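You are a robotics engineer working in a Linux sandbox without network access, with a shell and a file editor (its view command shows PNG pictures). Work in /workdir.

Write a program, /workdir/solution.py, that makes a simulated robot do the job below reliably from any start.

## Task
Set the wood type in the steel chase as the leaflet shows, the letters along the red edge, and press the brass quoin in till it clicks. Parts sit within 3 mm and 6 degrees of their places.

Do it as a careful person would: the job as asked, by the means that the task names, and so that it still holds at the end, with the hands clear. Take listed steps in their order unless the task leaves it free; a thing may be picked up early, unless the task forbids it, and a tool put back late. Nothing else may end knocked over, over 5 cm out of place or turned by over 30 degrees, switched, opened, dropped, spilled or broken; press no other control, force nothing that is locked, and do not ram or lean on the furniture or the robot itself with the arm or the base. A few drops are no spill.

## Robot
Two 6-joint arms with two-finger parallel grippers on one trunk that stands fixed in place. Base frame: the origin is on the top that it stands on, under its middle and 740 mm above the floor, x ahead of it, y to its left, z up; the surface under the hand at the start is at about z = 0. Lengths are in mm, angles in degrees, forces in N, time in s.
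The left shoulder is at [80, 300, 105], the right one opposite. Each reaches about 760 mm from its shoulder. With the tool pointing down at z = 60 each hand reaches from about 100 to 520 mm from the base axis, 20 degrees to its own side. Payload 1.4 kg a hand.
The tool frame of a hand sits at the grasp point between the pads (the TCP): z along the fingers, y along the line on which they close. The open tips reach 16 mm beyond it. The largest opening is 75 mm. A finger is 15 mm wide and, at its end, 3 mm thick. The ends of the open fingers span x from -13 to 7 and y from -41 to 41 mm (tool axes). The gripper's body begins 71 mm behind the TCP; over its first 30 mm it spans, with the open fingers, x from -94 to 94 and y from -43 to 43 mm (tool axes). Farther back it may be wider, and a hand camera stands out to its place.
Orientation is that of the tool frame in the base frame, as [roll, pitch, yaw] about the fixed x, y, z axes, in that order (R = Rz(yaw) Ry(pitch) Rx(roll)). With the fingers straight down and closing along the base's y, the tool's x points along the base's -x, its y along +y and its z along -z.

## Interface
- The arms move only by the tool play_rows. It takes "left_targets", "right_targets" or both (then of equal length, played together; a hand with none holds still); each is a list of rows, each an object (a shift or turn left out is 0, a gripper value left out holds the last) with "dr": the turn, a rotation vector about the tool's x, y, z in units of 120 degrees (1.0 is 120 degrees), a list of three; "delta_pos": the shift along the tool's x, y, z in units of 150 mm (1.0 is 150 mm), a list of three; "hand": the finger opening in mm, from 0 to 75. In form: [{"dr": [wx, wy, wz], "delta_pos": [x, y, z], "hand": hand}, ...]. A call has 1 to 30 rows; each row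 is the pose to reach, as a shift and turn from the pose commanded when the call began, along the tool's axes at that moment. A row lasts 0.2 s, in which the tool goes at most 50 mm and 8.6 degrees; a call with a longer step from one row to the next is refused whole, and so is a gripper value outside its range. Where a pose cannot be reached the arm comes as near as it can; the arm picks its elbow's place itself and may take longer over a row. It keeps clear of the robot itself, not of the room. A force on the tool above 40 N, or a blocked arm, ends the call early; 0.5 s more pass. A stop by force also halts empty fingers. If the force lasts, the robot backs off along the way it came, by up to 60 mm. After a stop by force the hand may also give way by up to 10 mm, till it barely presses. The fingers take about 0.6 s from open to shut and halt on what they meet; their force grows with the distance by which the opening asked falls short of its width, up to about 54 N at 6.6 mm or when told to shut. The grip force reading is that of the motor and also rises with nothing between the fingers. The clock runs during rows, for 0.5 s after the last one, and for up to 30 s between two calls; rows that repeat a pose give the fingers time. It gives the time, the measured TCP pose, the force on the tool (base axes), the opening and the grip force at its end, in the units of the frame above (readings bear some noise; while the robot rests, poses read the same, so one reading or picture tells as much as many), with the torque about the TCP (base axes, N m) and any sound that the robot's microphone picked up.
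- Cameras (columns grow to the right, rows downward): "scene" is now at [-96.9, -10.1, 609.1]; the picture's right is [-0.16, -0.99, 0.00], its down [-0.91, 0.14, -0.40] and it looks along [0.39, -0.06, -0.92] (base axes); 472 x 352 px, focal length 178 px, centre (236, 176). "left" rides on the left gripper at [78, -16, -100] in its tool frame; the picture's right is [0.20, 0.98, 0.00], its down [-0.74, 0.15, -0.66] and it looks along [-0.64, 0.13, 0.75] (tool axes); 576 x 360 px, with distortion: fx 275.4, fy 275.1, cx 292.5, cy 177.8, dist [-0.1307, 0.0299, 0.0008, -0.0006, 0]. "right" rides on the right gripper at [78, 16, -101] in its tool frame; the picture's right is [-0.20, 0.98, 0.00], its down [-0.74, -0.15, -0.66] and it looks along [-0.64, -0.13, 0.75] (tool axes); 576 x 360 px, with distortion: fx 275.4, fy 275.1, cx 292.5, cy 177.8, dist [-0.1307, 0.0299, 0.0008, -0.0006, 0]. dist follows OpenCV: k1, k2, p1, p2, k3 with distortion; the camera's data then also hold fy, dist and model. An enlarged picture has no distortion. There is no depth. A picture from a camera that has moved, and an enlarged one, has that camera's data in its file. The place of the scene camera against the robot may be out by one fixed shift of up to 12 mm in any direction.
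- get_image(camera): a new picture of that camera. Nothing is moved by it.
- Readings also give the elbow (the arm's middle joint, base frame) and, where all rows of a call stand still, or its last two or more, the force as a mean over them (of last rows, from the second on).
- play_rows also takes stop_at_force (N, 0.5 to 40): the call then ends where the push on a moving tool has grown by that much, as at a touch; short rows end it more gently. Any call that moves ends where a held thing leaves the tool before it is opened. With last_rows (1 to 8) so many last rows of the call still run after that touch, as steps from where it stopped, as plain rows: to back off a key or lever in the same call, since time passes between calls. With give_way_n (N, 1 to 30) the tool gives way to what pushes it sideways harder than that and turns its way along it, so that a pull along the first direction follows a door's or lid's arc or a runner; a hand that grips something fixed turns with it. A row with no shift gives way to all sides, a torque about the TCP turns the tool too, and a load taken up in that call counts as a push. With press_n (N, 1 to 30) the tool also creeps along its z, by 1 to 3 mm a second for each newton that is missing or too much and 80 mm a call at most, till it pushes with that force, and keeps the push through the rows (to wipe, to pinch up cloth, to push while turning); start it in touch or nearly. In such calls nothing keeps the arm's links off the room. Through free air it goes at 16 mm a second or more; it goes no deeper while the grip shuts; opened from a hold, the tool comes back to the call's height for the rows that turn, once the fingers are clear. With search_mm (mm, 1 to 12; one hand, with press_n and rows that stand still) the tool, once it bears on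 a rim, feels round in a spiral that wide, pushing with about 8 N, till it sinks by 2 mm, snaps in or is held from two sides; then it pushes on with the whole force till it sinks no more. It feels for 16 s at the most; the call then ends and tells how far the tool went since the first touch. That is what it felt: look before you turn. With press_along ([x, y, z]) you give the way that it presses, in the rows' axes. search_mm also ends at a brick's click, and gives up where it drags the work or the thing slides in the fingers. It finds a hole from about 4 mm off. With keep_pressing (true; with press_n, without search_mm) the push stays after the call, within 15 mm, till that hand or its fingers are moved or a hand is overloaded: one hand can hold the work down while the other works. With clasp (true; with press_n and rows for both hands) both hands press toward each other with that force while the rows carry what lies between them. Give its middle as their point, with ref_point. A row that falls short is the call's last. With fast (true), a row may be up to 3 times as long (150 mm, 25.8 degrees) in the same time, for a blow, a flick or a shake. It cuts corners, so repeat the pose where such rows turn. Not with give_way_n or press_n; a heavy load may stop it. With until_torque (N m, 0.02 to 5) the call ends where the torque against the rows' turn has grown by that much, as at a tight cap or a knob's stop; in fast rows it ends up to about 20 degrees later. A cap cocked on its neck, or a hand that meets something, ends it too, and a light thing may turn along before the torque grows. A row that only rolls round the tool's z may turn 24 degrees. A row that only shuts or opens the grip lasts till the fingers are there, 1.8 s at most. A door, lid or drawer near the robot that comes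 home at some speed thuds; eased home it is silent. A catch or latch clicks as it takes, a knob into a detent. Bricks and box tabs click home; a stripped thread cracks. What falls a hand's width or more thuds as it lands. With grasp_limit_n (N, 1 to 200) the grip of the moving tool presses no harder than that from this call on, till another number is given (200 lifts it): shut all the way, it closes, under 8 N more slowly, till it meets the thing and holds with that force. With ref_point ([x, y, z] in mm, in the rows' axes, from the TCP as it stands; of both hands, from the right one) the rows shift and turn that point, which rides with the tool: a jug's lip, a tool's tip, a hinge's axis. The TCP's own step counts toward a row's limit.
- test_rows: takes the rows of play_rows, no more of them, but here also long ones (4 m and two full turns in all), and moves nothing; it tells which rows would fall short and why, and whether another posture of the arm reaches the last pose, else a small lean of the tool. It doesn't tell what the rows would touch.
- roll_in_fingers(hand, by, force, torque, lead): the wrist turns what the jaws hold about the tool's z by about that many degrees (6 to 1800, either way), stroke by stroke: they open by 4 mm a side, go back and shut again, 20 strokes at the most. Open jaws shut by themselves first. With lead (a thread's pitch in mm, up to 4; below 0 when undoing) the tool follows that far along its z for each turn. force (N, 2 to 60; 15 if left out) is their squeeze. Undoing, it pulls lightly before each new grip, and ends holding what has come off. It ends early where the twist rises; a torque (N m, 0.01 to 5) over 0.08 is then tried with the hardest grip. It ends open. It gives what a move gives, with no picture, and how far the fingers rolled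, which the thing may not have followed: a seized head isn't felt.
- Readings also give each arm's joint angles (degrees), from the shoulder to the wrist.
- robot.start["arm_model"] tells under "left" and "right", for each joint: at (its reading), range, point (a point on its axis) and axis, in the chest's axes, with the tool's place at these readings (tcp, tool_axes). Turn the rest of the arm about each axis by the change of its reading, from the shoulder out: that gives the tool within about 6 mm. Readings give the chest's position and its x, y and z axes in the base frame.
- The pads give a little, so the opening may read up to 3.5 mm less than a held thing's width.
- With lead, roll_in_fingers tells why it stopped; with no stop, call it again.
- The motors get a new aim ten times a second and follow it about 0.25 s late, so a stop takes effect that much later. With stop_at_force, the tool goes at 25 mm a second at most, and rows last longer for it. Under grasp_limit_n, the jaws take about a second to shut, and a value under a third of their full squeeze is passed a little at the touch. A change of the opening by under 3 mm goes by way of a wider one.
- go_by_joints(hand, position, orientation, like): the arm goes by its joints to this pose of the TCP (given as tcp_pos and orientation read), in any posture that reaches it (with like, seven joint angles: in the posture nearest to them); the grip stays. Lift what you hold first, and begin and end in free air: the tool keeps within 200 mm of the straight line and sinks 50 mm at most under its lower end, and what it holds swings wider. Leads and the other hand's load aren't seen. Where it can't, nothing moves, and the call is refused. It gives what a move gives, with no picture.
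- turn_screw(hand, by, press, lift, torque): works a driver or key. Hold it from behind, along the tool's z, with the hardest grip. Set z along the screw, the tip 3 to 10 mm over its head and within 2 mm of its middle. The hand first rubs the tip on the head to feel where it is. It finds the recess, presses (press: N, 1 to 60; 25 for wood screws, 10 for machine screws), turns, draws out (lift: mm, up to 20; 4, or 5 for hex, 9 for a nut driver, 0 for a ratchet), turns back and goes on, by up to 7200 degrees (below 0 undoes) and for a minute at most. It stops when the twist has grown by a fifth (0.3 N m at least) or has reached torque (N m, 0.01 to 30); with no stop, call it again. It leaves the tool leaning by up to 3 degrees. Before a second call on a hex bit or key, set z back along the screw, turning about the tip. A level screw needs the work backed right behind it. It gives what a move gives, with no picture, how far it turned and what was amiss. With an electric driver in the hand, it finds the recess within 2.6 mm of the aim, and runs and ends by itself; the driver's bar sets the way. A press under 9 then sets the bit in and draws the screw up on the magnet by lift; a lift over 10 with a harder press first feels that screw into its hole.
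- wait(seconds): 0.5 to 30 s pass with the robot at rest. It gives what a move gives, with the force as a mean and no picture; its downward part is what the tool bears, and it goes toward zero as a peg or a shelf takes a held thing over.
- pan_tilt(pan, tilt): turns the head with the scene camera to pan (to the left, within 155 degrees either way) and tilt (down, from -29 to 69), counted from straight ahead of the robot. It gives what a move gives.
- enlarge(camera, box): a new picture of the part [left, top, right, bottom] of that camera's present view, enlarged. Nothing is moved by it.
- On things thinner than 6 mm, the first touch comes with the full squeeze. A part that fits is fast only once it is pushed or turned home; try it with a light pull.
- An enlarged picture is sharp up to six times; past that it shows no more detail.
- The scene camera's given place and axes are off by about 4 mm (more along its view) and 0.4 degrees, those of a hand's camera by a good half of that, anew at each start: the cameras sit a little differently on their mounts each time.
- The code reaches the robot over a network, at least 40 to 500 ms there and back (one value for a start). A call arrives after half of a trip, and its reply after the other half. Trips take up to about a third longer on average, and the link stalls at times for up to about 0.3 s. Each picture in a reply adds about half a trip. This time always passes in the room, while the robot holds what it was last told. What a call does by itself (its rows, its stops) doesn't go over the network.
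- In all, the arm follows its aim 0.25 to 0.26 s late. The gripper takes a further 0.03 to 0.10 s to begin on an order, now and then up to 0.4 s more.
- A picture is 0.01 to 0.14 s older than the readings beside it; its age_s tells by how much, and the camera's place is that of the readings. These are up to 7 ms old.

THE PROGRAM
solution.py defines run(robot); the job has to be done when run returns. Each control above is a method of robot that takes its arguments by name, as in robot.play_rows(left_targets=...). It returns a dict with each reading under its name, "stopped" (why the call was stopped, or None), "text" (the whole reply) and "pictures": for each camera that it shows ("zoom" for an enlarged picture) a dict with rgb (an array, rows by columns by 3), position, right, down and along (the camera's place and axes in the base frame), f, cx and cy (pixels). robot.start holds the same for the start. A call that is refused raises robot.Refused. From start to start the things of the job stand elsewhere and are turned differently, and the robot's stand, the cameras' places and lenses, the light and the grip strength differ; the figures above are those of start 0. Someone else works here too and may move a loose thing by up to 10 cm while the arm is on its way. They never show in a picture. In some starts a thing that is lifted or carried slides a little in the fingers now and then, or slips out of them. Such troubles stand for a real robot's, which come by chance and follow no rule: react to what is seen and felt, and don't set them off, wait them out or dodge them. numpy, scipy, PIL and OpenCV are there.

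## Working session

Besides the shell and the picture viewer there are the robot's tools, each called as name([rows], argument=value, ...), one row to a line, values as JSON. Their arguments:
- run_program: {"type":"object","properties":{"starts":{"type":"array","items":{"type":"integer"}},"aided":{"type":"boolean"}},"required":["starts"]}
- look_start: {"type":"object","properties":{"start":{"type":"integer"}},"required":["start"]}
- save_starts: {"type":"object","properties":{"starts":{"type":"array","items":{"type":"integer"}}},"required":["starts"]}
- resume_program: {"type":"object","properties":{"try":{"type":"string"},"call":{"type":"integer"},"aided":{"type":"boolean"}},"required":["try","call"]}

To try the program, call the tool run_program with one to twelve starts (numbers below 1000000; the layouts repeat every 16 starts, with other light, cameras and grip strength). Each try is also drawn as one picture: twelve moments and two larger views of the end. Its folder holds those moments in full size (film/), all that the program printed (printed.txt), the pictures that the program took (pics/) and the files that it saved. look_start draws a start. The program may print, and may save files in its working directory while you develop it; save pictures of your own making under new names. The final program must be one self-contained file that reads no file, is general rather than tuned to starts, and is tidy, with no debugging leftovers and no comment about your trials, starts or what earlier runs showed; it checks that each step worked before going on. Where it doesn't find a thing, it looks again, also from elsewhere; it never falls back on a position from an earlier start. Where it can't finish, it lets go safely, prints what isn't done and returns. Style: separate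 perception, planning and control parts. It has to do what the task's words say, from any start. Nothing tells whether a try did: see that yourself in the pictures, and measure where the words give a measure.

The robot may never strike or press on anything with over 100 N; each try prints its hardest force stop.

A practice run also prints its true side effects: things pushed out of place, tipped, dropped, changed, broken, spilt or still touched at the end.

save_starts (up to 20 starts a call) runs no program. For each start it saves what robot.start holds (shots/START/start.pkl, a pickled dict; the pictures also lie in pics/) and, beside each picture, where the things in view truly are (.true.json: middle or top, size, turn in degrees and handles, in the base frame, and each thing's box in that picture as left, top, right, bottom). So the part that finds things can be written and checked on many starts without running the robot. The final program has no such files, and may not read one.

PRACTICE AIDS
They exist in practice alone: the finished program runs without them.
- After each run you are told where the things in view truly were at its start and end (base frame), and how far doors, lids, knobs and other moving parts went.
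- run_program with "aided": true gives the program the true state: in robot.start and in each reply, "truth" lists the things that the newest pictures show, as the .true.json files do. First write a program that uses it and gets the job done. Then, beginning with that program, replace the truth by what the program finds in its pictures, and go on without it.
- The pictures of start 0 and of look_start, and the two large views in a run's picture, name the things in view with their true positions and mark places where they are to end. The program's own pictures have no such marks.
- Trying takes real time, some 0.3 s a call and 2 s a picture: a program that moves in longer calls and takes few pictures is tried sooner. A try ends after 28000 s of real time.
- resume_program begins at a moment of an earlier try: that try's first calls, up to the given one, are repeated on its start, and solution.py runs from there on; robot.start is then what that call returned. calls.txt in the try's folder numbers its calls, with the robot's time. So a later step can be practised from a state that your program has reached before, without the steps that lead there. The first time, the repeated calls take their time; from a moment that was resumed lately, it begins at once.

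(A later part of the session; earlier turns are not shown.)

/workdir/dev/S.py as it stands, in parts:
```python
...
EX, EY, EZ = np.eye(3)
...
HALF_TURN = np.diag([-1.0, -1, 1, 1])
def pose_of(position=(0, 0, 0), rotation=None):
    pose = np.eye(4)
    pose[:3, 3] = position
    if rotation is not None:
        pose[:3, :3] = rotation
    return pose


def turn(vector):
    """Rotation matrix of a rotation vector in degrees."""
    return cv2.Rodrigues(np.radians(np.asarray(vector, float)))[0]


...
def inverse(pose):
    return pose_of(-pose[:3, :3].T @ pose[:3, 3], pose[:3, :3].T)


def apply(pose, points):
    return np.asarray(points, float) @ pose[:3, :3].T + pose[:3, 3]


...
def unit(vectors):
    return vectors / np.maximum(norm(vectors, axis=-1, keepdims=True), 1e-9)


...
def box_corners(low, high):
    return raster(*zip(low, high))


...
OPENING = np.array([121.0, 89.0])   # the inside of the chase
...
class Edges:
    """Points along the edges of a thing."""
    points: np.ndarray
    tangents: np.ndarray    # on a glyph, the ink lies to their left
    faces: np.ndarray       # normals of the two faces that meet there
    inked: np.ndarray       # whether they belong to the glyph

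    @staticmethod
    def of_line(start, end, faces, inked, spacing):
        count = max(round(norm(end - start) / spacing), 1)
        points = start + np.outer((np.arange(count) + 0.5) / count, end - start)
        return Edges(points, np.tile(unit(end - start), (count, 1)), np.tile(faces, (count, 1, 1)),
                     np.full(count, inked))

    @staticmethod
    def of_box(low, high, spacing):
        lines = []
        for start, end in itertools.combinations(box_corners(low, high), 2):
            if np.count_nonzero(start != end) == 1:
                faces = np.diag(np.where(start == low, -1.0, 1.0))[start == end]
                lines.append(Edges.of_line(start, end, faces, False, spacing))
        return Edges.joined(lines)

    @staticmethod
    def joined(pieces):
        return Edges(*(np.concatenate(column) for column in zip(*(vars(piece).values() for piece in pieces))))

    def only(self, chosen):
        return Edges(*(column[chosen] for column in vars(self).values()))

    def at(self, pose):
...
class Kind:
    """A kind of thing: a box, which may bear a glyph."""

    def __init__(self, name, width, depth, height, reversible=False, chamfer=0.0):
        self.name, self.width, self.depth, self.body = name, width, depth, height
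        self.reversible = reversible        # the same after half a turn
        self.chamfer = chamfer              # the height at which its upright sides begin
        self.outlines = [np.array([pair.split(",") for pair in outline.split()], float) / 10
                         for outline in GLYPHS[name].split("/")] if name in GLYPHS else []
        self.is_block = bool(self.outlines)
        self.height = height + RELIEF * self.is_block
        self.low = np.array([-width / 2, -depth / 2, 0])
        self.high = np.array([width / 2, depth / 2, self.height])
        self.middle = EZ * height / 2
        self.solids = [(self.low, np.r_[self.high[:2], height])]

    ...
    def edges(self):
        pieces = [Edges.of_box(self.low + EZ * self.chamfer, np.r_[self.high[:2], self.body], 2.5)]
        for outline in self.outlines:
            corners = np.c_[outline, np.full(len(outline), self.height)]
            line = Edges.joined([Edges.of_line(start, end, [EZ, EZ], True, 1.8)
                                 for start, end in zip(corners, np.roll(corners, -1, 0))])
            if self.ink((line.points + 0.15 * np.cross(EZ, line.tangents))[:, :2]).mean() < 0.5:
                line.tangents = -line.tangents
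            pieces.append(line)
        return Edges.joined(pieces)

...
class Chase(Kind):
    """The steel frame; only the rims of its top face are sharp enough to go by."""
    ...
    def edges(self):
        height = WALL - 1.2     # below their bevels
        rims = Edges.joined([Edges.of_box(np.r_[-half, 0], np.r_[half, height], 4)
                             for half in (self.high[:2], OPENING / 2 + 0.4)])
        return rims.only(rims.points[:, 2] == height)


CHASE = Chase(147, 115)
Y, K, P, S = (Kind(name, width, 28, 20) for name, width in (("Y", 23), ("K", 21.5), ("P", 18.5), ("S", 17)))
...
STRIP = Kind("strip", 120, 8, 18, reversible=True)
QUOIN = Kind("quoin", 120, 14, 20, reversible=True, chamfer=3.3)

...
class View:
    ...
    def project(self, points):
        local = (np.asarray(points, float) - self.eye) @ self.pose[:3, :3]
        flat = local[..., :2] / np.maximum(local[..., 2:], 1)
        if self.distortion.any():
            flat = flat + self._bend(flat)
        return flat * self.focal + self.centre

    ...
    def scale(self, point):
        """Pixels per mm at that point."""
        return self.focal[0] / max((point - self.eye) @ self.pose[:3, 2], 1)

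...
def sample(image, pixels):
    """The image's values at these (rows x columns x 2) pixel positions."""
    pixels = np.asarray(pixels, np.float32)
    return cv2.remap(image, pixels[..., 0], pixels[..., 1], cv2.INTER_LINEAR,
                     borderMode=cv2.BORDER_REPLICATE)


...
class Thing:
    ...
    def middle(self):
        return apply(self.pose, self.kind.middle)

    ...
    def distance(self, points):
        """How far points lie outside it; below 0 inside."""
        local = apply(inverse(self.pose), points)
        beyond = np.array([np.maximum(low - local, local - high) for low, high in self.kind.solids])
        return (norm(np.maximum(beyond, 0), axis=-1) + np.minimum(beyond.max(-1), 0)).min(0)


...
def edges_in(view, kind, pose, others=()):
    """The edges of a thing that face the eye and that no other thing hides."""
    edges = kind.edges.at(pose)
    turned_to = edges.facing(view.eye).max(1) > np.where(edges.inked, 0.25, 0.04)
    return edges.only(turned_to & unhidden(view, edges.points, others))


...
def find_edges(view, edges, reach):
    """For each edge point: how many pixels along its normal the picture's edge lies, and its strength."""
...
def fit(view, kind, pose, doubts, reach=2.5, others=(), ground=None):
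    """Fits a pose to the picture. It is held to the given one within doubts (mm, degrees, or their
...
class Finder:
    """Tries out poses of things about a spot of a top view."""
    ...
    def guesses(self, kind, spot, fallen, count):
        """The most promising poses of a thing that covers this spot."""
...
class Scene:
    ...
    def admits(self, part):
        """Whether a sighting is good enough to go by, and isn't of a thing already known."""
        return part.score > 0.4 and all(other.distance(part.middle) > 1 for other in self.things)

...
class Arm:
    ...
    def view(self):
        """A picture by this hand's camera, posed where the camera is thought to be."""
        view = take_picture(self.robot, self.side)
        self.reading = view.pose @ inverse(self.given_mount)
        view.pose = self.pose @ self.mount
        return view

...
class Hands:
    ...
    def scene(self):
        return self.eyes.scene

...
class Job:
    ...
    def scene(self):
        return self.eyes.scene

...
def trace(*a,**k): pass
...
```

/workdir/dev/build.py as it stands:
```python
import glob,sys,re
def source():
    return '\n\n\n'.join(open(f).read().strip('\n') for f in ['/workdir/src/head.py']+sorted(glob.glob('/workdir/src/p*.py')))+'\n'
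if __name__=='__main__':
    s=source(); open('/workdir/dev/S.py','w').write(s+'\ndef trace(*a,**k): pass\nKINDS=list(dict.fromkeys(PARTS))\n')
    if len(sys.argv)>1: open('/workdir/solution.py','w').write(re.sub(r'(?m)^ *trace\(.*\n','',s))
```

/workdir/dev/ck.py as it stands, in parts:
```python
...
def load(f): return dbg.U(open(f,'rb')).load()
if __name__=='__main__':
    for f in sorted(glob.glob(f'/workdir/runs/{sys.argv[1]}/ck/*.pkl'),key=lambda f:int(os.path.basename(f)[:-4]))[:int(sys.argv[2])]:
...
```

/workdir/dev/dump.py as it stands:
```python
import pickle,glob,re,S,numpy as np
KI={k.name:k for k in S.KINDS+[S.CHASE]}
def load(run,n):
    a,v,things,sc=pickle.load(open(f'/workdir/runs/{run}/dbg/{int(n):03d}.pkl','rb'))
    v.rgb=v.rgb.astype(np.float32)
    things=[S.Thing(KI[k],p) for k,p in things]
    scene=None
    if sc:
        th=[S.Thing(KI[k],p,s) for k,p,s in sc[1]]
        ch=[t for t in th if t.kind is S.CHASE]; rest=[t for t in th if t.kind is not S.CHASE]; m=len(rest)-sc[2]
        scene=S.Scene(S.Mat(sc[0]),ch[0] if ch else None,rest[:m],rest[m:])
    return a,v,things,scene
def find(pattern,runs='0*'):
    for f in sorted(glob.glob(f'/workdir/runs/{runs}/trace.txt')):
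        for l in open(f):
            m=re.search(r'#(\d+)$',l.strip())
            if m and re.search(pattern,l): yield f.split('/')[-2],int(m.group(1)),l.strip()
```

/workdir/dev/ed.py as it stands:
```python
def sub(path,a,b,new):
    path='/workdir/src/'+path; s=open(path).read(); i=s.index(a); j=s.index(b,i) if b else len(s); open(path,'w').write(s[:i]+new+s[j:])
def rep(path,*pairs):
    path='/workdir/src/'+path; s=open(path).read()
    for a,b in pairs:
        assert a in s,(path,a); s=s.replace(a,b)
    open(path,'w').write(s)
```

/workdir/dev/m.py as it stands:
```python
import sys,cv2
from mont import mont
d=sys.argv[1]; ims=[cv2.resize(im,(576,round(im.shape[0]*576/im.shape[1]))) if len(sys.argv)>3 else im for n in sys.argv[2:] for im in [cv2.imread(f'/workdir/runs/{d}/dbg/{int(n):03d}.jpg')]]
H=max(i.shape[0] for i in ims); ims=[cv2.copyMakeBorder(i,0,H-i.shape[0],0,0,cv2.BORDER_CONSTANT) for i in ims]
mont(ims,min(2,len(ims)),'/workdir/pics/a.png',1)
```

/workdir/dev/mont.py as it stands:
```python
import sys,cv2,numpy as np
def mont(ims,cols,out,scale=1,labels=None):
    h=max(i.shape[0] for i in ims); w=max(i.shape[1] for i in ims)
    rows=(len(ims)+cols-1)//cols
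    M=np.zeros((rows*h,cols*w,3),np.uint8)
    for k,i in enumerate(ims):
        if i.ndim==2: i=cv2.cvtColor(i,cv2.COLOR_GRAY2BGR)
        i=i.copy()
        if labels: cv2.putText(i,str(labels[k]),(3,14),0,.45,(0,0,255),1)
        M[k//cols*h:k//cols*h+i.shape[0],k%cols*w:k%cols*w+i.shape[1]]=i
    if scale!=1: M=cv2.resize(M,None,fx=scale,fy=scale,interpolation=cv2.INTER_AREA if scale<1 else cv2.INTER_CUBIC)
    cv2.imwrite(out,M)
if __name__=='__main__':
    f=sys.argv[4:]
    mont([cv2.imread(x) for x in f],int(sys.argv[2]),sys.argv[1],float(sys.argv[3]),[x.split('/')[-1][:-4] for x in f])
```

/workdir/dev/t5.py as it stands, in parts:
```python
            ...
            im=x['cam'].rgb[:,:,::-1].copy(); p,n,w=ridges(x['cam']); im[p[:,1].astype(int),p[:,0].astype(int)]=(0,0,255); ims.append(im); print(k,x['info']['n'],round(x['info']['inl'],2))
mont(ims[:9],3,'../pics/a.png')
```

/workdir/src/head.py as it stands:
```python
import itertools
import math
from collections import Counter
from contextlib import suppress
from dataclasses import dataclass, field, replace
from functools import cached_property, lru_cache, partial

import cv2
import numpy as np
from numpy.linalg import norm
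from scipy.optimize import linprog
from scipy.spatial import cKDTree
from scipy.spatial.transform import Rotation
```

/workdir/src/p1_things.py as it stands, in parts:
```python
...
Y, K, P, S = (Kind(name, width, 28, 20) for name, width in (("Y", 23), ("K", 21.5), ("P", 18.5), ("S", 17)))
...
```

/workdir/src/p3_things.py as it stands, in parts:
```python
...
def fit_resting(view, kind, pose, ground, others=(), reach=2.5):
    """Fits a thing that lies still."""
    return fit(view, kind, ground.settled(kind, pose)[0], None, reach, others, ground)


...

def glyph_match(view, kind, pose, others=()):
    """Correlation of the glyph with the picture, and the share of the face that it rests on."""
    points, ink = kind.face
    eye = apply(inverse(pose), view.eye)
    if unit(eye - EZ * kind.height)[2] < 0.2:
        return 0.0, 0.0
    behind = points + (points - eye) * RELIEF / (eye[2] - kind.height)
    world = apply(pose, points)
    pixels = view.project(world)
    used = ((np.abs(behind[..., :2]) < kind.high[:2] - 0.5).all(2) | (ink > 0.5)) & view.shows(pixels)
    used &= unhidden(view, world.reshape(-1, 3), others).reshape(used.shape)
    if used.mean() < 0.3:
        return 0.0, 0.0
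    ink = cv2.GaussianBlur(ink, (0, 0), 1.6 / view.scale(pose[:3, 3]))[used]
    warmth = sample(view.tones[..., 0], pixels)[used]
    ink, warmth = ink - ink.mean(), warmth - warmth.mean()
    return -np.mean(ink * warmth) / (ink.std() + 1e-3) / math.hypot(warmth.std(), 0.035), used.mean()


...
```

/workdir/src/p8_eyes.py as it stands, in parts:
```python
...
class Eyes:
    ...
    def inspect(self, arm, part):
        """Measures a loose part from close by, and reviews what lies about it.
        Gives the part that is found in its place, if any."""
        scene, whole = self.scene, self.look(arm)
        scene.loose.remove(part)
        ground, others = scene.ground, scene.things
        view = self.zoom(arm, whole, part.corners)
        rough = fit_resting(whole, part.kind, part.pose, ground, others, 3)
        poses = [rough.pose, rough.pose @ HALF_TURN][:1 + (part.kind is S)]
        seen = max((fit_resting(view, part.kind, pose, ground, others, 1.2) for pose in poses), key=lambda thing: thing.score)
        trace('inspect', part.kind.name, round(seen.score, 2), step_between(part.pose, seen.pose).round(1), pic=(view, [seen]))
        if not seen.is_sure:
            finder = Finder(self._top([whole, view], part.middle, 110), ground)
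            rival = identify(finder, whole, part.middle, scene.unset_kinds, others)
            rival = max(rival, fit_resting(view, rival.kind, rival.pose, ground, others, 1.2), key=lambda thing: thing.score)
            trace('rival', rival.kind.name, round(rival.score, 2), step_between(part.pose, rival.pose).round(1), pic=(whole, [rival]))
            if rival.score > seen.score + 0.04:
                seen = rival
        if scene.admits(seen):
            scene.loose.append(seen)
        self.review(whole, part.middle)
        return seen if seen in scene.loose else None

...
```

View /workdir/pics/a.png

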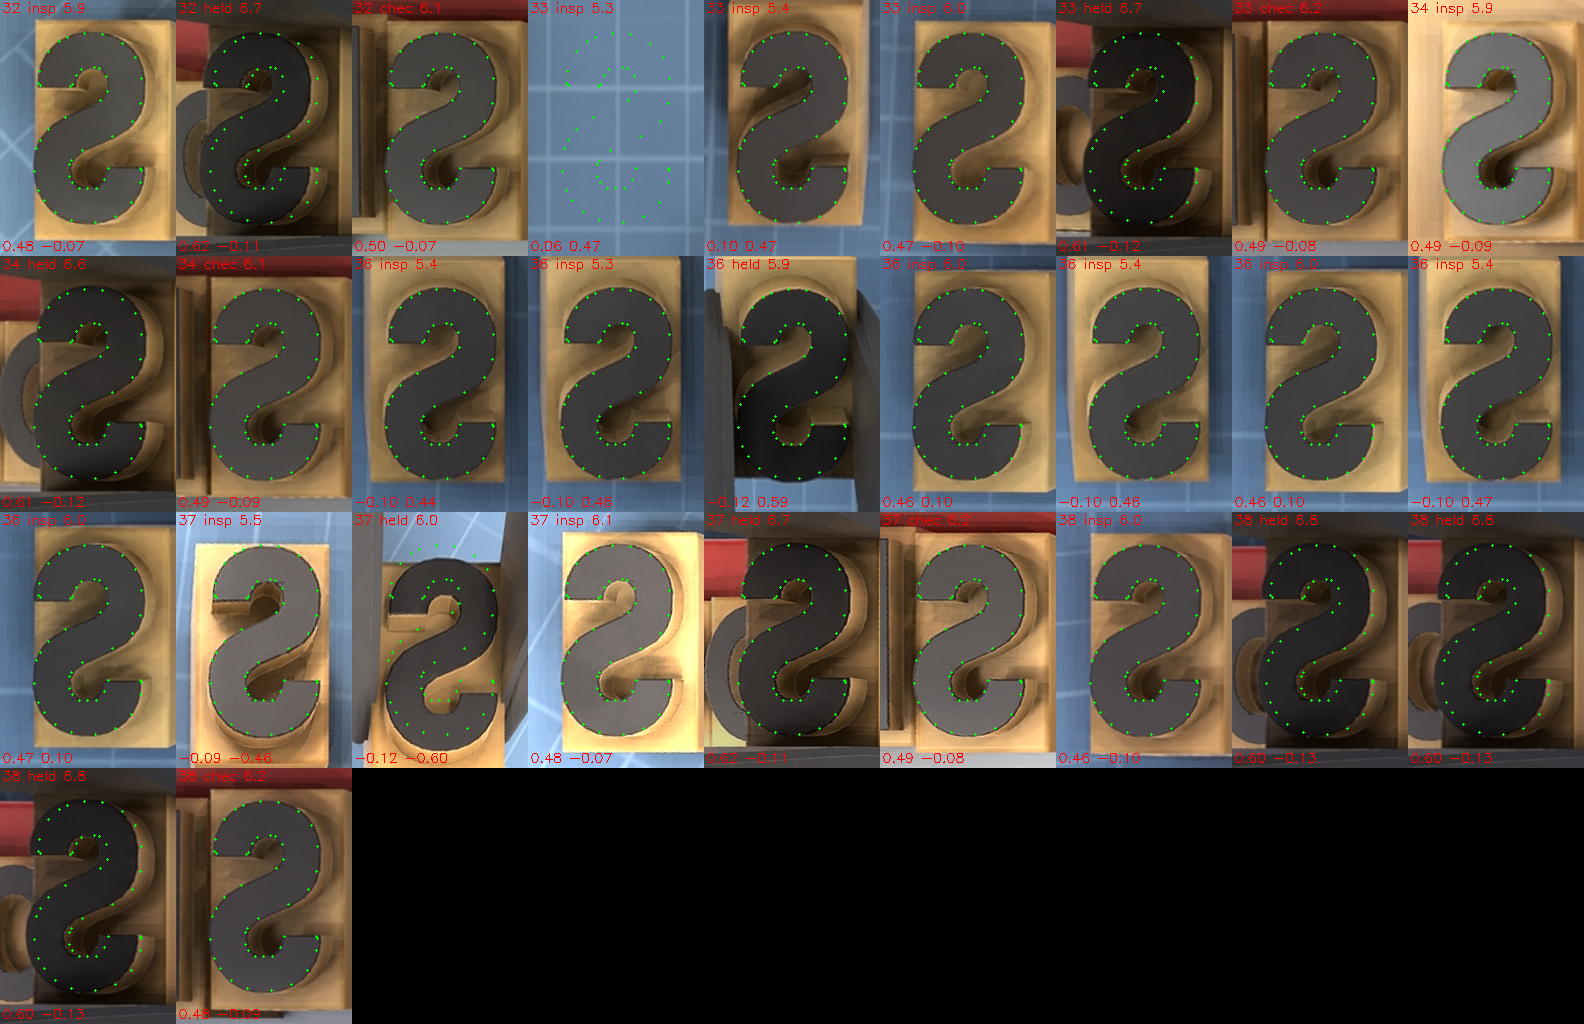

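```bash
cd /workdir/dev; cat > t25.py <<'E'
import dump,S,cv2,numpy as np,math
from S import *
import S as M
np.set_printoptions(suppress=True,precision=2,linewidth=200)
def resid(v,pose,kind):
    for reach in (4,2.5,2):
        e=edges_in(v,kind,pose); e=e.only(e.inked)
        found,w,px,nm=find_edges(v,e,reach)
        g=np.stack([((v.project(e.points+0.1*a)-px)*nm).sum(1)*10 for a in pose[:3,:3].T],1)[:,:2]
        loc=apply(inverse(pose),e.points)[:,:2]
        A=np.c_[g,g*loc[:,:1],g*loc[:,1:],np.ones(len(g))]
        ww=w.copy()
        for _ in range(4):
            c=np.linalg.lstsq(A*ww[:,None],found*ww,rcond=None)[0]; r=found-A@c; ww=w/(1+(r/1.)**2)
        pose=pose@pose_of([c[0],c[1],0],turn(EZ*math.degrees(c[3]-c[4])/2))
    return r/np.linalg.norm(g,axis=1),w,loc,e,pose
if __name__=='__main__':
  L=list(dump.find(r'(inspect|check) S ','0[12]*'))
  L=[x for x in L if not('36' in x[0] and x[1]>38)]
  for run,n,l in L:
    a,v,(t,),sc=dump.load(run,n)
    if t.score==0 and a[2]<.3: continue
    out=[]
    for p in (t.pose,t.pose@HALF_TURN):
        p=fit(v,M.S,p,[2,2,.1,.1,.1,3],1.2).pose
        r,w,loc,e,p=resid(v,p,M.S); out.append(np.average(np.minimum(abs(r),.5),weights=w))
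    print(run,n,l.split()[1],round(math.degrees(math.atan2(t.pose[1,0],t.pose[0,0]))),np.round(out,3))
E
python3 t25.py
```

```text
Traceback (most recent call last):
  File "/workdir/dev/t25.py", line 21, in <module>
    a,v,(t,),sc=dump.load(run,n)
                ~~~~~~~~~^^^^^^^
  File "/workdir/dev/dump.py", line 4, in load
    a,v,things,sc=pickle.load(open(f'/workdir/runs/{run}/dbg/{int(n):03d}.pkl','rb'))
    ^^^^^^^^^^^^^
ValueError: not enough values to unpack (expected 4, got 3)
```

```bash
cd /workdir/dev; sed -i "s/'0\[12\]\*'/'02*'/" t25.py; python3 t25.py
```

```text
020_start32 52 inspect -133 [0.06 0.14]
020_start32 56 check -90 [0.08 0.12]
020_start33 75 inspect -178 [0.07 0.15]
020_start33 76 inspect -177 [0.05 0.13]
020_start33 80 check -91 [0.07 0.12]
020_start34 35 inspect -63 [0.09 0.14]
020_start34 39 check -90 [0.07 0.13]
020_start36 31 inspect 1 [0.05 0.12]
020_start36 32 inspect 1 [0.05 0.12]
020_start36 34 inspect -180 [0.11 0.05]
020_start36 35 inspect 0 [0.05 0.12]
020_start36 36 inspect -180 [0.11 0.05]
020_start36 37 inspect 0 [0.05 0.12]
020_start36 38 inspect -180 [0.12 0.06]
020_start37 33 inspect 7 [0.09 0.15]
020_start37 35 inspect -150 [0.06 0.13]
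020_start37 39 check -90 [0.09 0.12]
020_start38 53 inspect -96 [0.05 0.13]
020_start38 61 check -90 [0.07 0.12]
```

```bash
cd /workdir/dev; cat > t26.py <<'E'
from t25 import *
# average rectified ink masks -> refined outline
L=list(dump.find(r'(inspect|check) S ','02*')); L=[x for x in L if not('36' in x[0] and x[1]>35)]
acc=[]
for run,n,l in L:
    a,v,(t,),sc=dump.load(run,n)
    if a[2]<.3: continue
    best=None
    for p in (t.pose,t.pose@HALF_TURN):
        p=fit(v,M.S,p,[2,2,.1,.1,.1,3],1.2).pose
        r,w,loc,e,p=resid(v,p,M.S); m=np.average(np.minimum(abs(r),.5),weights=w)
        if best is None or m<best[0]: best=(m,p)
    x,y=np.meshgrid(np.arange(-9,9,.05),np.arange(-14,14,.05))
    c=sample(v.colours,v.project(apply(best[1],np.dstack([x,y,np.full(x.shape,23.)]))))
    w=c[...,0]-c[...,2]*1.0
    tone=np.log(c[...,0]+15)-np.log(c[...,2]+15)
    ink=M.S.ink(np.c_[x[::10,::10].ravel(),y[::10,::10].ravel()]).reshape(x[::10,::10].shape)
    lo=np.median(w[::10,::10][ink]); 
    loc=cv2.dilate(cv2.GaussianBlur(w,(0,0),2),np.ones((21,21)))
    acc.append(np.clip((w-lo)/np.maximum(loc-lo,15),0,1))
m=np.median(acc,0).astype(np.float32)
mask=np.uint8(cv2.GaussianBlur(m,(0,0),1.5)<.5)
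cs=cv2.findContours(mask,cv2.RETR_LIST,cv2.CHAIN_APPROX_NONE)[0]
cs=[c for c in cs if 30000<cv2.contourArea(c)<100000]
c=cv2.approxPolyDP(cs[0],1.3,True)[:,0]
pts=np.round((c*.05+[-9,-14])*10).astype(int)
print(len(pts),' '.join(f'{a},{b}' for a,b in pts))
im=cv2.cvtColor(np.uint8(m*255),cv2.COLOR_GRAY2BGR)
cv2.polylines(im,[np.int32((M.S.outlines[0]+[9,14])/.05)],True,(0,0,255),1)
cv2.polylines(im,[np.int32((pts/10+[9,14])/.05)],True,(0,255,0),1)
cv2.imwrite('../pics/a.png',im[::-1])
E
python3 t26.py
```

```text
73 -8,-120 -22,-117 -39,-110 -48,-102 -57,-91 -65,-76 -68,-66 -70,-52 -68,-31 -60,-12 -47,3 -29,14 7,31 18,39 23,49 22,61 21,65 12,74 1,75 -6,72 -12,67 -15,61 -16,55 -19,52 -39,51 -62,51 -64,52 -64,56 -62,76 -57,87 -52,95 -42,105 -36,110 -19,117 -5,120 11,120 22,118 36,112 48,104 55,97 61,89 67,75 70,62 70,54 69,32 65,20 58,9 49,-1 34,-10 24,-15 -4,-27 -18,-38 -22,-48 -21,-61 -18,-68 -12,-72 -7,-74 3,-74 11,-72 17,-66 21,-58 24,-50 26,-48 68,-48 70,-51 70,-59 66,-74 62,-83 55,-94 44,-106 34,-112 17,-118 7,-120
```

View /workdir/pics/a.png

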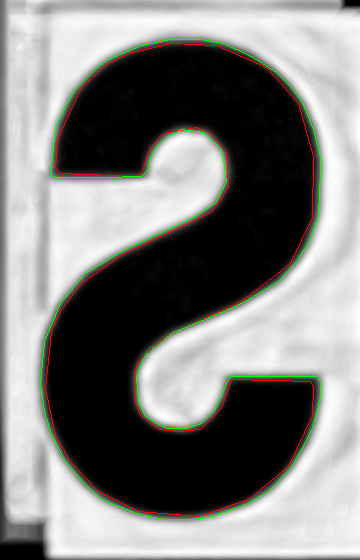

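```bash
cd /workdir/dev; python3 - <<'E'
from ed import *
import textwrap
pts="-8,-120 -22,-117 -39,-110 -48,-102 -57,-91 -65,-76 -68,-66 -70,-52 -68,-31 -60,-12 -47,3 -29,14 7,31 18,39 23,49 22,61 12,74 1,75 -6,72 -12,67 -16,55 -19,51 -64,51 -62,76 -57,87 -42,105 -19,117 -5,120 11,120 22,118 36,112 48,104 61,89 67,75 70,58 69,32 65,20 58,9 49,-1 34,-10 -4,-27 -18,-38 -22,-48 -21,-61 -12,-72 3,-74 11,-72 17,-66 21,-58 25,-48 70,-48 70,-59 66,-74 55,-94 44,-106 34,-112 17,-118 7,-120"
lines=textwrap.wrap(pts,104)
new='    "S": '+'\n         '.join('"'+l+(' ' if i<len(lines)-1 else '')+'"' for i,l in enumerate(lines))+',\n'
sub('p1_things.py','    "S": "','    "Y": "',new)
rep('p3_things.py',("def glyph_match(",'''def glyph_misfit(view, part):
    """How far the picture's edges lie off the glyph's, in mm, once shift, stretch and blur are allowed for."""
    edges = edges_in(view, part.kind, part.pose)
    edges = edges.only(edges.inked)
    found, weights, pixels, normals = find_edges(view, edges, 0.45 * view.scale(part.middle))
    slope = np.stack([((view.project(edges.points + 0.1 * axis) - pixels) * normals).sum(1) * 10
                      for axis in part.pose[:3, :2].T], 1)
    x, y, _ = apply(inverse(part.pose), edges.points).T[..., None]
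    causes, trusted = np.c_[slope, slope * x, slope * y, np.ones(len(slope))], weights
    for _ in range(4):
        misses = found - causes @ np.linalg.lstsq(causes * trusted[:, None], found * trusted, rcond=None)[0]
        trusted = weights / (1 + misses ** 2)
    return np.average(np.minimum(np.abs(misses) / norm(slope, axis=1), 0.35), weights=weights ** 2 + 1e-6)


def right_way_round(view, part):
    """The part as it is or half turned, whichever its glyph bears out; an S is nearly the same both ways."""
    ways = [fit(view, part.kind, pose, [2, 2, 0.1, 0.1, 0.1, 0.5], 1.2) for pose in (part.pose, part.pose @ HALF_TURN)]
    plain, turned = (glyph_misfit(view, way) for way in ways)
    trace('   S misfit', round(plain, 3), round(turned, 3))
    return replace(part, pose=part.pose @ HALF_TURN) if turned < 0.85 * plain else part


def glyph_match('''))
rep('p8_eyes.py',('''        poses = [rough.pose, rough.pose @ HALF_TURN][:1 + (part.kind is S)]
        seen = max((fit_resting(view, part.kind, pose, ground, others, 1.2) for pose in poses), key=lambda thing: thing.score)
''','''        seen = fit_resting(view, part.kind, rough.pose, ground, others, 1.2)
'''),('''        if scene.admits(seen):
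            scene.loose.append(seen)
        self.review''','''        if seen.kind is S and seen.is_sure and seen.tilt < 45:
            seen = right_way_round(view, seen)
        if scene.admits(seen):
            scene.loose.append(seen)
        self.review'''))
E
python3 build.py; python3 - <<'E'
import dump,S,math
S.trace=lambda *a,**k: print(*a,end=' ')
L=list(dump.find(r'(inspect|check) S ','02*')); L=[x for x in L if not('36' in x[0] and x[1]>38)]
for run,n,l in L:
    a,v,(t,),sc=dump.load(run,n)
    if a[2]<.3: continue
    t=S.right_way_round(v,t); print(run,n,l.split()[1],round(math.degrees(math.atan2(t.pose[1,0],t.pose[0,0]))))
E
```

```text
   S misfit 0.062 0.125 020_start32 52 inspect -133
   S misfit 0.077 0.113 020_start32 56 check -90
   S misfit 0.09 0.115 020_start33 75 inspect -178
   S misfit 0.051 0.133 020_start33 76 inspect -177
   S misfit 0.075 0.127 020_start33 80 check -91
   S misfit 0.073 0.131 020_start34 35 inspect -63
   S misfit 0.077 0.106 020_start34 39 check -90
   S misfit 0.061 0.098 020_start36 31 inspect 1
   S misfit 0.066 0.106 020_start36 32 inspect 1
   S misfit 0.092 0.047 020_start36 34 inspect 0
   S misfit 0.064 0.108 020_start36 35 inspect 0
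   S misfit 0.113 0.043 020_start36 36 inspect 0
   S misfit 0.055 0.105 020_start36 37 inspect 0
   S misfit 0.111 0.051 020_start36 38 inspect 0
   S misfit 0.087 0.16 020_start37 33 inspect 7
   S misfit 0.061 0.114 020_start37 35 inspect -150
   S misfit 0.085 0.117 020_start37 39 check -90
   S misfit 0.057 0.124 020_start38 53 inspect -96
   S misfit 0.068 0.121 020_start38 61 check -90
```

```bash
cd /workdir; python3 dev/m.py 018_start3 1 4 6 10 13 12
```

```text
(no output)
```

View /workdir/pics/a.png

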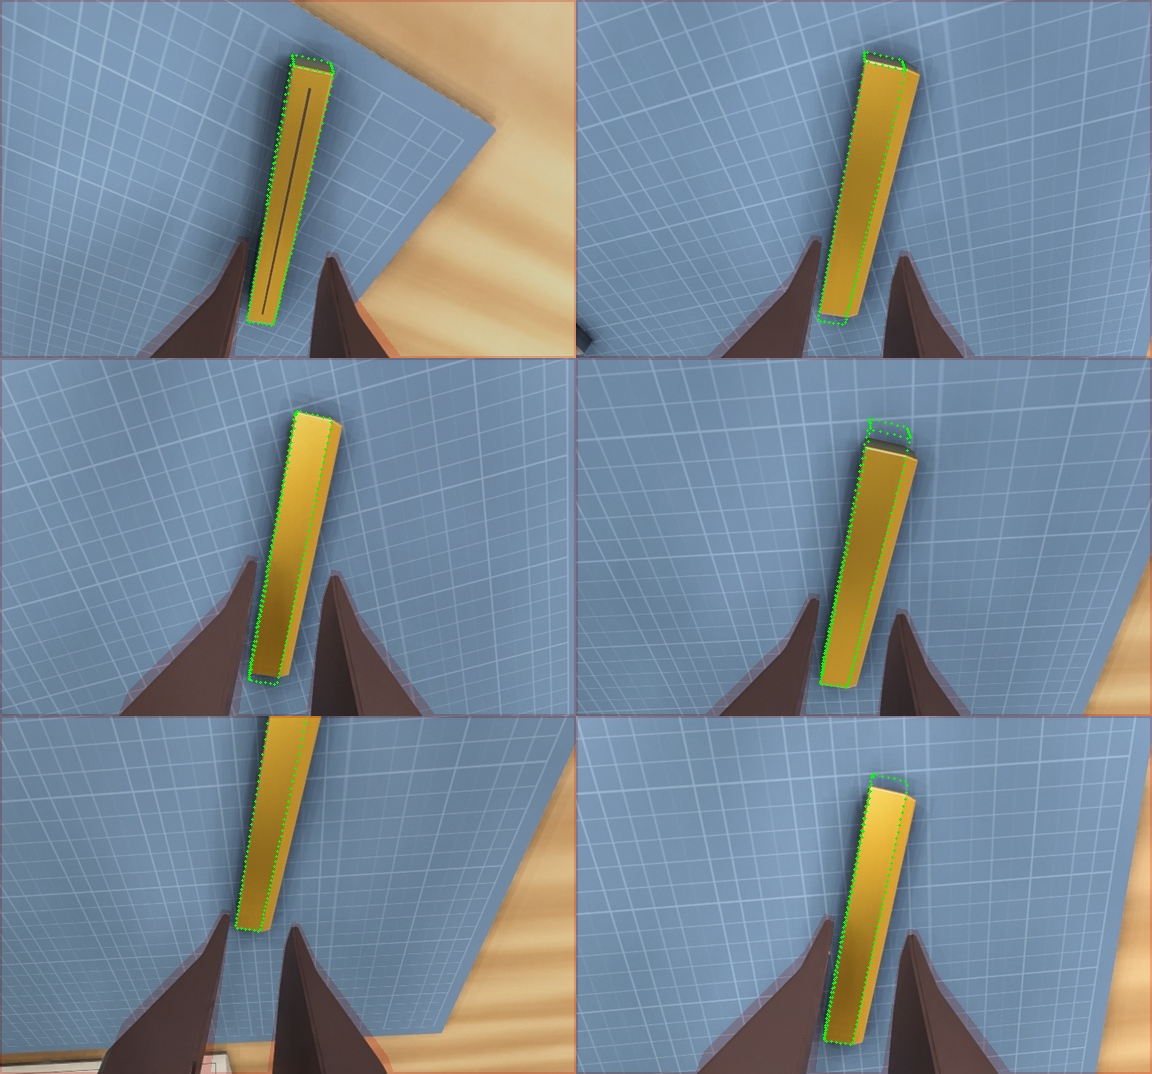

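```bash
cd /workdir; for s in 34 37 32; do echo == $s; grep -v "look \|flat/raised\| chase " runs/020_start$s/trace.txt | grep -B7 -A6 "TROUBLE" | cut -c1-220 | head -64; done
```

```text
== 34
[104] step 1 K 1.0 0 
[104] step 2 O None 0 
[104] == move O [ 168. -105.   15.] left set 2.4 lean 18 
[107] inspect O 0.91 [ 0.1  0.   0.3 -0.6 -0.7  0.1] #16
[109]    settle 0 [-1.   0.  -1.6  0.3 -0.1 -0.1] 
[113]    settle 3 [ 0.5 -0.1 -0.7 -0.1  0.  -0.1] 
[114] gripped 26.7 28 56.5 
[116] TROUBLE the O slipped out of the left hand 
[117] STOP : [4.4, 61.0]
stopped in row 1 (left hand): the held thing left the tool; the commanded pose is now the measured one 0.0 [294.   2.  77.] 
[121] seed [292. -20.  20.] 0.95 O 0.82 [297. -26.  19.] 0 
[121] scan [299.  -6.   6.] 1 [] #17
[121] step 2 O None 0 
[121] == move O [297. -26.  19.] right set 3.2 lean 0 
== 37
[68] gripped 27.1 28 55.2 
[72] fit_held 0.89 [ 0.8 -0.1  0.6] across -1.0 swing -1.2 
[72] held Y 0.89 27.1 #6
[77]    settle 3 [ 0.2 -0.6  0.1  0.1  0.  -0.1] 
[79]    settle 1 [-0.7  0.3 -0.2  0.2 -0.2  0.1] 
[80] down [ 0.5 -0.2  1.  -0.4 -0.6  0.2] [0.6 1.4 2.8] 
[83] STOP : [7.7, 56.9] 34.8 [304.  30.  74.] 
[84] TROUBLE the right arm was stopped: out of reach 
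[85] step 0 Y 0.9 0 
[85] step 1 K None 0 
[85] == move K [244. 209.  16.] left [371. 207.  16.] 6.5 lean 0 
[89] fingers left [-1.4 -0.9 -3.1] 
[93] inspect K 0.92 [-0.2 -0.4  0.  -0.   0.  -0.9] #7
[97]    settle 2 [-0.8  0.5 -0.1  0.1 -0.1 -0.3] 
== 32
[182] inspect O 0.21 [  5.8  -0.2   3.5  -0.1 -12.7  -0.2] #24
[182] rival O 0.91 [ 2.8 -4.8  0.   0.   0.  91.1] #25
[182] step 3 O None 0 
[182] == move O [ 155. -306.   10.] right [ 369. -326.   16.] 12.5 lean 38 
[185] inspect O 0.91 [-0.1  0.   0.   0.   0.   0. ] #26
[191]    settle 3 [-0.5  0.2  2.8  0.1  0.4  0.1] 
[196]    settle 3 [ 4.8  1.  11.5  0.3 -0.9  0.1] 
[196] TROUBLE the fingers met something at the O 
[198] step 3 O None 0 
[198] == move P [ 162. -235.   14.] left [289.  54.  16.] 8.3 lean 30 
[202] inspect P 0.83 [-0.2  0.2  0.   0.1 -0.3  0.6] #27
[204]    settle 0 [-0.4 -0.8  0.5 -0.1  0.3 -0.2] 
[206]    settle 1 [ 0.  -0.2 -0.1 -0.2 -0.1 -0.1] 
[207] gripped 17.3 18.5 54.2 
[211] fit_held 0.83 [ 0.4 -0.1  1. ] across -0.9 swing -0.3 
[211] held P 0.83 17.3 #28
[211] seed [317. -37.  20.] 0.2 P 0.18 [289. -46.  38.] 46 
[216] step 3 O None 0 
[216] == move O [ 155. -306.   10.] right [ 369. -226.   16.] 15.0 lean 38 
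[220] inspect O 0.9 [ 0.3 -0.1 -0.  -0.  -0.   0.2] #29
[221] TROUBLE the right arm can't reach the O 
[222] step 3 O None 0 
[222] == move pumpkin [ 225. -211.   16.] right [ 369. -326.   16.] 4.7 lean 0 
[225] inspect pumpkin 0.92 [ 0.   0.4  0.   0.  -0.   0.6] #30
[227]    settle 0 [-0.6 -0.1 -1.1 -0.2  0.4 -0.3] 
[229]    settle 1 [-0.4 -0.2 -1.4 -0.4  0.1 -0.1] 
[230] gripped 29.8 31.0 53.8 
--
[243] inspect bat 0.93 [-2.1  3.1  0.   0.  -0.  -0.1] #32
[245]    settle 0 [ 0.3 -0.3  0.6  0.2 -0.   0. ] 
[250]    settle 3 [-1.  -0.7 -1.2 -0.3  0.3 -0.1] 
[251] gripped 29.3 30.0 54.2 
[255] fit_held 0.92 [-0.9  0.1  0. ] across 0.8 swing -0.3 
[255] held bat 0.92 29.3 #33
[260] step 3 O None 0 
[260] TROUBLE no hand can take hold of the O 
[265] scan [ 410. -145.    6.] 1 ['O'] #34
[268] check O 0.1 [-0.2 -0.6 -0.   0.   0.  -1.5] #36
[291] seed [ 152. -285.   20.] 0.51 O 0.42 [ 152. -301.   10.] 0 
[291] survey 20 [] #37
[291] step 3 O None 0 
[291] == move O [ 152. -301.   10.] right [ 289. -266.   16.] 11.3 lean 38 
--
[579] fit_held 0.75 [ 2.1  0.1 -1.2] across -1.0 swing 0.2 
[579] held strip 0.75 6.7 #91
[580]    settle 0 [ 0.6  0.2  1.1  0.1  0.1 -0. ] 
[581]    settle 0 [-0.3 -0.3 -0.6  0.1  0.1 -0. ] 
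[582] down [-3.4 -9.  -0.3  0.3 -0.3  0.5] [-0.2  0.2  5.6] 
[587] check strip 0.72 [ -3.2 -10.3  -0.    0.1   0.    0.4] #93
[587] step 10 strip None 0 
[587] TROUBLE no hand can take hold of the strip 
[592] seed [ 233. -125.   20.] 0.56 strip 0.77 [ 234. -105.   18.] 0 
[592] seed [ 105. -207.   20.] 0.5 quoin 0.16 [ 157. -177.   10.] 0 
[592] seed [ 112. -228.   20.] 0.43 quoin 0.07 [ 171. -180.   13.] 90 
[592] scan [ 235. -109.    6.] 1 [] #94
[592] step 10 strip 10.5 0 
[595]    settle 0 [-0.4  0.3 -0.  -0.1  0.1  0.2] 
```

```bash
cd /workdir/dev; python3 - <<'E'
from ed import *
rep('p1_things.py',('''    @staticmethod
    def of_box(low, high, spacing):
        lines = []
        for start, end in itertools.combinations(box_corners(low, high), 2):
            if np.count_nonzero(start != end) == 1:
                faces = np.diag(np.where(start == low, -1.0, 1.0))[start == end]
                lines.append(Edges.of_line(start, end, faces, False, spacing))
        return Edges.joined(lines)
''','''    @staticmethod
    def of_bar(width, section, spacing):
        """A bar along x, whose cross-section has these corners (y, z), counter-clockwise."""
        corners = np.c_[np.zeros(len(section)), section]
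        nexts, half = np.roll(corners, -1, 0), EX * width / 2
        faces = unit(np.cross(nexts - corners, EX))
        lines = []
        for start, end, face, before in zip(corners, nexts, faces, np.roll(faces, 1, 0)):
            lines.append(Edges.of_line(start - half, start + half, [face, before], False, spacing))
            lines += [Edges.of_line(start + way * half, end + way * half, [face, way * EX], False, spacing) for way in (1, -1)]
        return Edges.joined(lines)

    @staticmethod
    def of_box(width, depth, height, spacing):
        return Edges.of_bar(width, np.array([[-0.5, 0], [0.5, 0], [0.5, 1], [-0.5, 1]]) * [depth, height], spacing)
'''),
("reversible=False, chamfer=0.0):","reversible=False):"),
("        self.chamfer = chamfer              # the height at which its upright sides begin\n",""),
("[Edges.of_box(self.low + EZ * self.chamfer, np.r_[self.high[:2], self.body], 2.5)]","[Edges.of_box(self.width, self.depth, self.body, 2.5)]"),
('''Edges.joined([Edges.of_box(np.r_[-half, 0], np.r_[half, height], 4)
                             for half in (self.high[:2], OPENING / 2 + 0.4)])''','''Edges.joined([Edges.of_box(*sides, height, 4) for sides in ((self.width, self.depth), OPENING + 0.8)])'''),
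("rims.points[:, 2] == height","rims.points[:, 2] > height - 0.1"),
('''CHASE = Chase(147, 115)''','''class Quoin(Kind):
    """A bar with a dark slit along its top, and a foot that tapers."""

    TAPER, FOOT = 5.0, 9.0

    @cached_property
    def edges(self):
        half = [(self.FOOT / 2, 0), (self.depth / 2, self.TAPER), (self.depth / 2, self.height)]
        return Edges.of_bar(self.width, half + [(-y, z) for y, z in half[::-1]], 2.5)


CHASE = Chase(147, 115)'''),
('QUOIN = Kind("quoin", 120, 14, 20, reversible=True, chamfer=3.3)','QUOIN = Quoin("quoin", 120, 14, 20, reversible=True)'))
E
python3 build.py; cat > t27.py <<'E'
import dump,S as M,numpy as np,cv2,dbg
from S import *
M.trace=lambda *a,**k:None
D=[dump.load('018_start3',n) for n in (4,6,7,10,12,15)]
def best(v,t,sc):
    out=[]
    for side in (90,-90):
        for dy in (-3,3):
          for dx in (0,4,-4):
            r=t.pose[:3,:3]@turn(EX*side); p=pose_of(t.middle+t.pose[:3,1]*dy+t.pose[:3,0]*dx-r@QUOIN.middle,r)
            out.append(fit_resting(v,QUOIN,fit_resting(v,QUOIN,p,sc.ground,(),3).pose,sc.ground,(),1.2))
    return max(out,key=lambda t:t.score)
P=[best(v,t[0],sc) for a,v,t,sc in D]
print([round(p.score,2) for p in P])
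for taper in (4,5,5.5,6,7):
    row=[]
    for foot in (4,6,8,9,10,11,12):
        QUOIN.TAPER,QUOIN.FOOT=taper,foot; QUOIN.__dict__.pop('edges',None)
        row.append(np.mean([fit_resting(v,QUOIN,p.pose,sc.ground,(),1.2).score for (a,v,t,sc),p in zip(D,P)]))
    print(taper,np.round(row,2))
E
python3 t27.py
```

```text
[np.float64(0.73), np.float64(0.76), np.float64(0.76), np.float64(0.68), np.float64(0.73), np.float64(0.23)]
4 [0.59 0.61 0.61 0.61 0.6  0.59 0.57]
5 [0.62 0.64 0.65 0.65 0.64 0.64 0.62]
5.5 [0.67 0.68 0.67 0.67 0.65 0.63 0.6 ]
6 [0.65 0.65 0.64 0.63 0.62 0.6  0.59]
7 [0.61 0.62 0.62 0.61 0.6  0.58 0.57]
```

```bash
cd /workdir/dev; python3 - <<'E'
from ed import *
rep('p1_things.py',("TAPER, FOOT = 5.0, 9.0","TAPER, FOOT = 5.5, 7.0"))
E
python3 build.py; cat > t28.py <<'E'
import dump,S as M,numpy as np,cv2,dbg,sys,time
from S import *
M.trace=lambda *a,**k:None
def go(run,n,spot,kinds=None):
    a,v,t,sc=dump.load(run,n); spot=np.array([*spot,20.])
    f=Finder(v,sc.ground); res=[]
    others=[o for o in sc.things if o.distance(spot)>25]
    for fallen in (False,True):
        for k in kinds or M.KINDS:
            for p in f.guesses(k,spot,fallen,2):
                th=fit_resting(v,k,p,f.ground,others); res.append((round(th.score,2),k.name,th.middle.round(),round(th.tilt),round(math.degrees(math.atan2(th.pose[1,0],th.pose[0,0])))))
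    res.sort(key=lambda r:-r[0]); print(run,n,spot); 
    for r in res[:4]+[r for r in res[4:] if r[1] in sys.argv[1:]][:3]: print('   ',*r)
go('020_start38',1,(288,275)); go('020_start38',1,(300,300)); go('020_start38',5,(300,300)); go('020_start33',1,(334,-380)); go('020_start33',3,(334,-380)); go('020_start33',3,(409,-447),[STRIP,QUOIN])
E
time python3 t28.py word pumpkin; cd ..; python3 dev/m.py 020_start33 1 3
```

```text
020_start38 1 [288. 275.  20.]
    0.55 Y [296. 289.  16.] 0 -44
    0.5 bat [295. 292.  16.] 14 -137
    0.49 bat [295. 292.  16.] 14 -137
    0.43 K [291. 289.  17.] 90 -34
    0.41 word [297. 294.  18.] 169 44
    0.4 word [297. 294.  18.] 169 -136
    0.37 word [297. 295.  15.] 10 44
020_start38 1 [300. 300.  20.]
    0.59 word [301. 299.  18.] 171 45
    0.59 word [301. 299.  18.] 171 -135
    0.47 word [306. 304.  14.] 8 45
    0.42 bat [300. 297.  14.] 11 -136
    0.31 pumpkin [294. 291.  16.] 17 -43
    0.3 pumpkin [294. 291.  16.] 17 -43
    0.3 pumpkin [294. 290.  18.] 164 -50
020_start38 5 [300. 300.  20.]
    0.74 word [303. 299.  14.] 9 45
    0.73 word [303. 299.  14.] 9 45
    0.51 bat [297. 293.  15.] 13 -137
    0.49 word [301. 300.  17.] 171 -135
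    0.49 word [301. 300.  17.] 171 45
    0.32 pumpkin [294. 293.  18.] 164 -43
    0.32 pumpkin [294. 293.  18.] 164 137
020_start33 1 [ 334. -380.   20.]
    0.6 bat [ 335. -397.   16.] 0 88
    0.6 bat [ 335. -397.   16.] 0 -92
    0.59 bat [ 333. -396.   19.] 180 -92
    0.59 bat [ 333. -396.   19.] 180 88
    0.58 pumpkin [ 335. -395.   16.] 0 -92
    0.58 pumpkin [ 335. -395.   16.] 0 -92
    0.57 pumpkin [ 334. -393.   19.] 180 -2
020_start33 3 [ 334. -380.   20.]
    0.88 pumpkin [ 335. -394.   16.] 0 -91
    0.88 pumpkin [ 335. -394.   16.] 0 -91
    0.52 pumpkin [ 333. -393.   19.] 180 -1
    0.52 pumpkin [ 333. -393.   19.] 180 179
    0.21 word [ 333. -404.   19.] 180 -89
    0.21 word [ 333. -404.   19.] 180 91
    0.14 word [ 335. -406.   16.] 0 -92
020_start33 3 [ 409. -447.   20.]
    0.71 strip [ 416. -455.   10.] 90 43
    0.53 strip [ 412. -450.   15.] 0 43
    0.52 strip [ 412. -450.   15.] 0 43
    0.3 strip [ 413. -451.   10.] 90 38
real	0m13.789s
user	0m13.267s
sys	0m0.598s
```

```bash
cd /workdir; grep -v "look \|flat/raised\| chase " runs/020_start32/trace.txt | sed -n '/^\[291\] == move/,/^\[330\]/p' | cut -c1-200 | head -30; grep "seed \[ 1[45].\. -\(2[89]\|3[01]\)\|inspect O\|move O" runs/020_start32/trace.txt | head; python3 dev/m.py 020_start32 24 26 29 38
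```

```text
[291] == move O [ 152. -301.   10.] right [ 289. -266.   16.] 11.3 lean 38 
[294] inspect O 0.11 [  5.6  -1.2   3.5  -3.6 -14.1  -1.1] #38
[294] rival O 0.92 [  3.   -4.9   0.   -0.    0.  -89.1] #39
[294] step 3 O None 0 
[294] == move O [ 155. -306.   10.] right [ 289. -266.   16.] 11.3 lean 38 
[297] inspect O 0.91 [-0.1  0.   0.  -0.   0.   0. ] #40
[299]    settle 0 [-0.6 -0.5  0.8  0.1  0.1 -0.1] 
[300]    settle 0 [ 0.2  0.3  0.1 -0.  -0.1  0. ] 
[301] gripped 26.8 28.0 53.9 
[305] fit_held 0.94 [ 0.9  0.  -1.1] across -0.1 swing -0.5 
[305] held O 0.94 26.8 #41
[310] step 3 O None 0 
[310] == move O [ 290. -265.   16.] right set 1.8 lean 0 
[313] inspect O 0.92 [-1.9 -0.3  0.   0.  -0.   0.1] #42
[315]    settle 0 [ 0.3 -0.1  0.5  0.1 -0.2  0.1] 
[316]    settle 0 [ 0.4 -0.3  0.5 -0.1  0.1 -0.1] 
[317] gripped 27.2 28 54.1 
[321] fit_held 0.88 [-0.5 -0.  -0.7] across 0.8 swing -1.3 
[321] held O 0.88 27.2 #44
[323]    settle 1 [-0.6  0.5 -0.5 -0.1  0.3 -0. ] 
[328]    settle 3 [ 0.5 -0.6 -1.3 -0.  -0.2 -0. ] 
[329] down [-1.6 -1.4 -1.2 -0.2 -0.2  0. ] [-0.4  0.5  5.1] 
[334] check O 0.9 [-0.3 -3.3  0.   0.   0.1 -0.1] #46
[334] step 3 O 3.3 0 
[334] step 4 P None 0 
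[334] == move P [288.  56.  16.] right set 2.1 lean 0 
[337] inspect P 0.92 [ 0.4  1.1  0.   0.  -0.   0.6] #47
[339]    settle 0 [-0.4 -1.1 -0.3 -0.1  0.1 -0.2] 
[340]    settle 0 [ 0.4  0.1  1.3  0.1 -0.  -0.2] 
[341] gripped 26.8 28 53.9 
[25] seed [ 152. -285.   20.] 0.57 O 0.43 [ 152. -301.   10.] 0 
[136] == move O [116. -39.  10.] right [ 409. -146.   16.] 6.4 lean 0 
[139] inspect O 0.87 [-0.  -0.2  0.   0.  -0.   0.5] #17
[156] == move O [ 409. -146.   16.] right set 1.8 lean 0 
[159] inspect O 0.91 [-1.2 -0.7  0.  -0.  -0.  -0.2] #19
[179] == move O [ 152. -301.   10.] right [ 409. -146.   16.] 12.8 lean 38 
[182] inspect O 0.21 [  5.8  -0.2   3.5  -0.1 -12.7  -0.2] #24
[182] == move O [ 155. -306.   10.] right [ 369. -326.   16.] 12.5 lean 38 
[185] inspect O 0.91 [-0.1  0.   0.   0.   0.   0. ] #26
[216] == move O [ 155. -306.   10.] right [ 369. -226.   16.] 15.0 lean 38 
```

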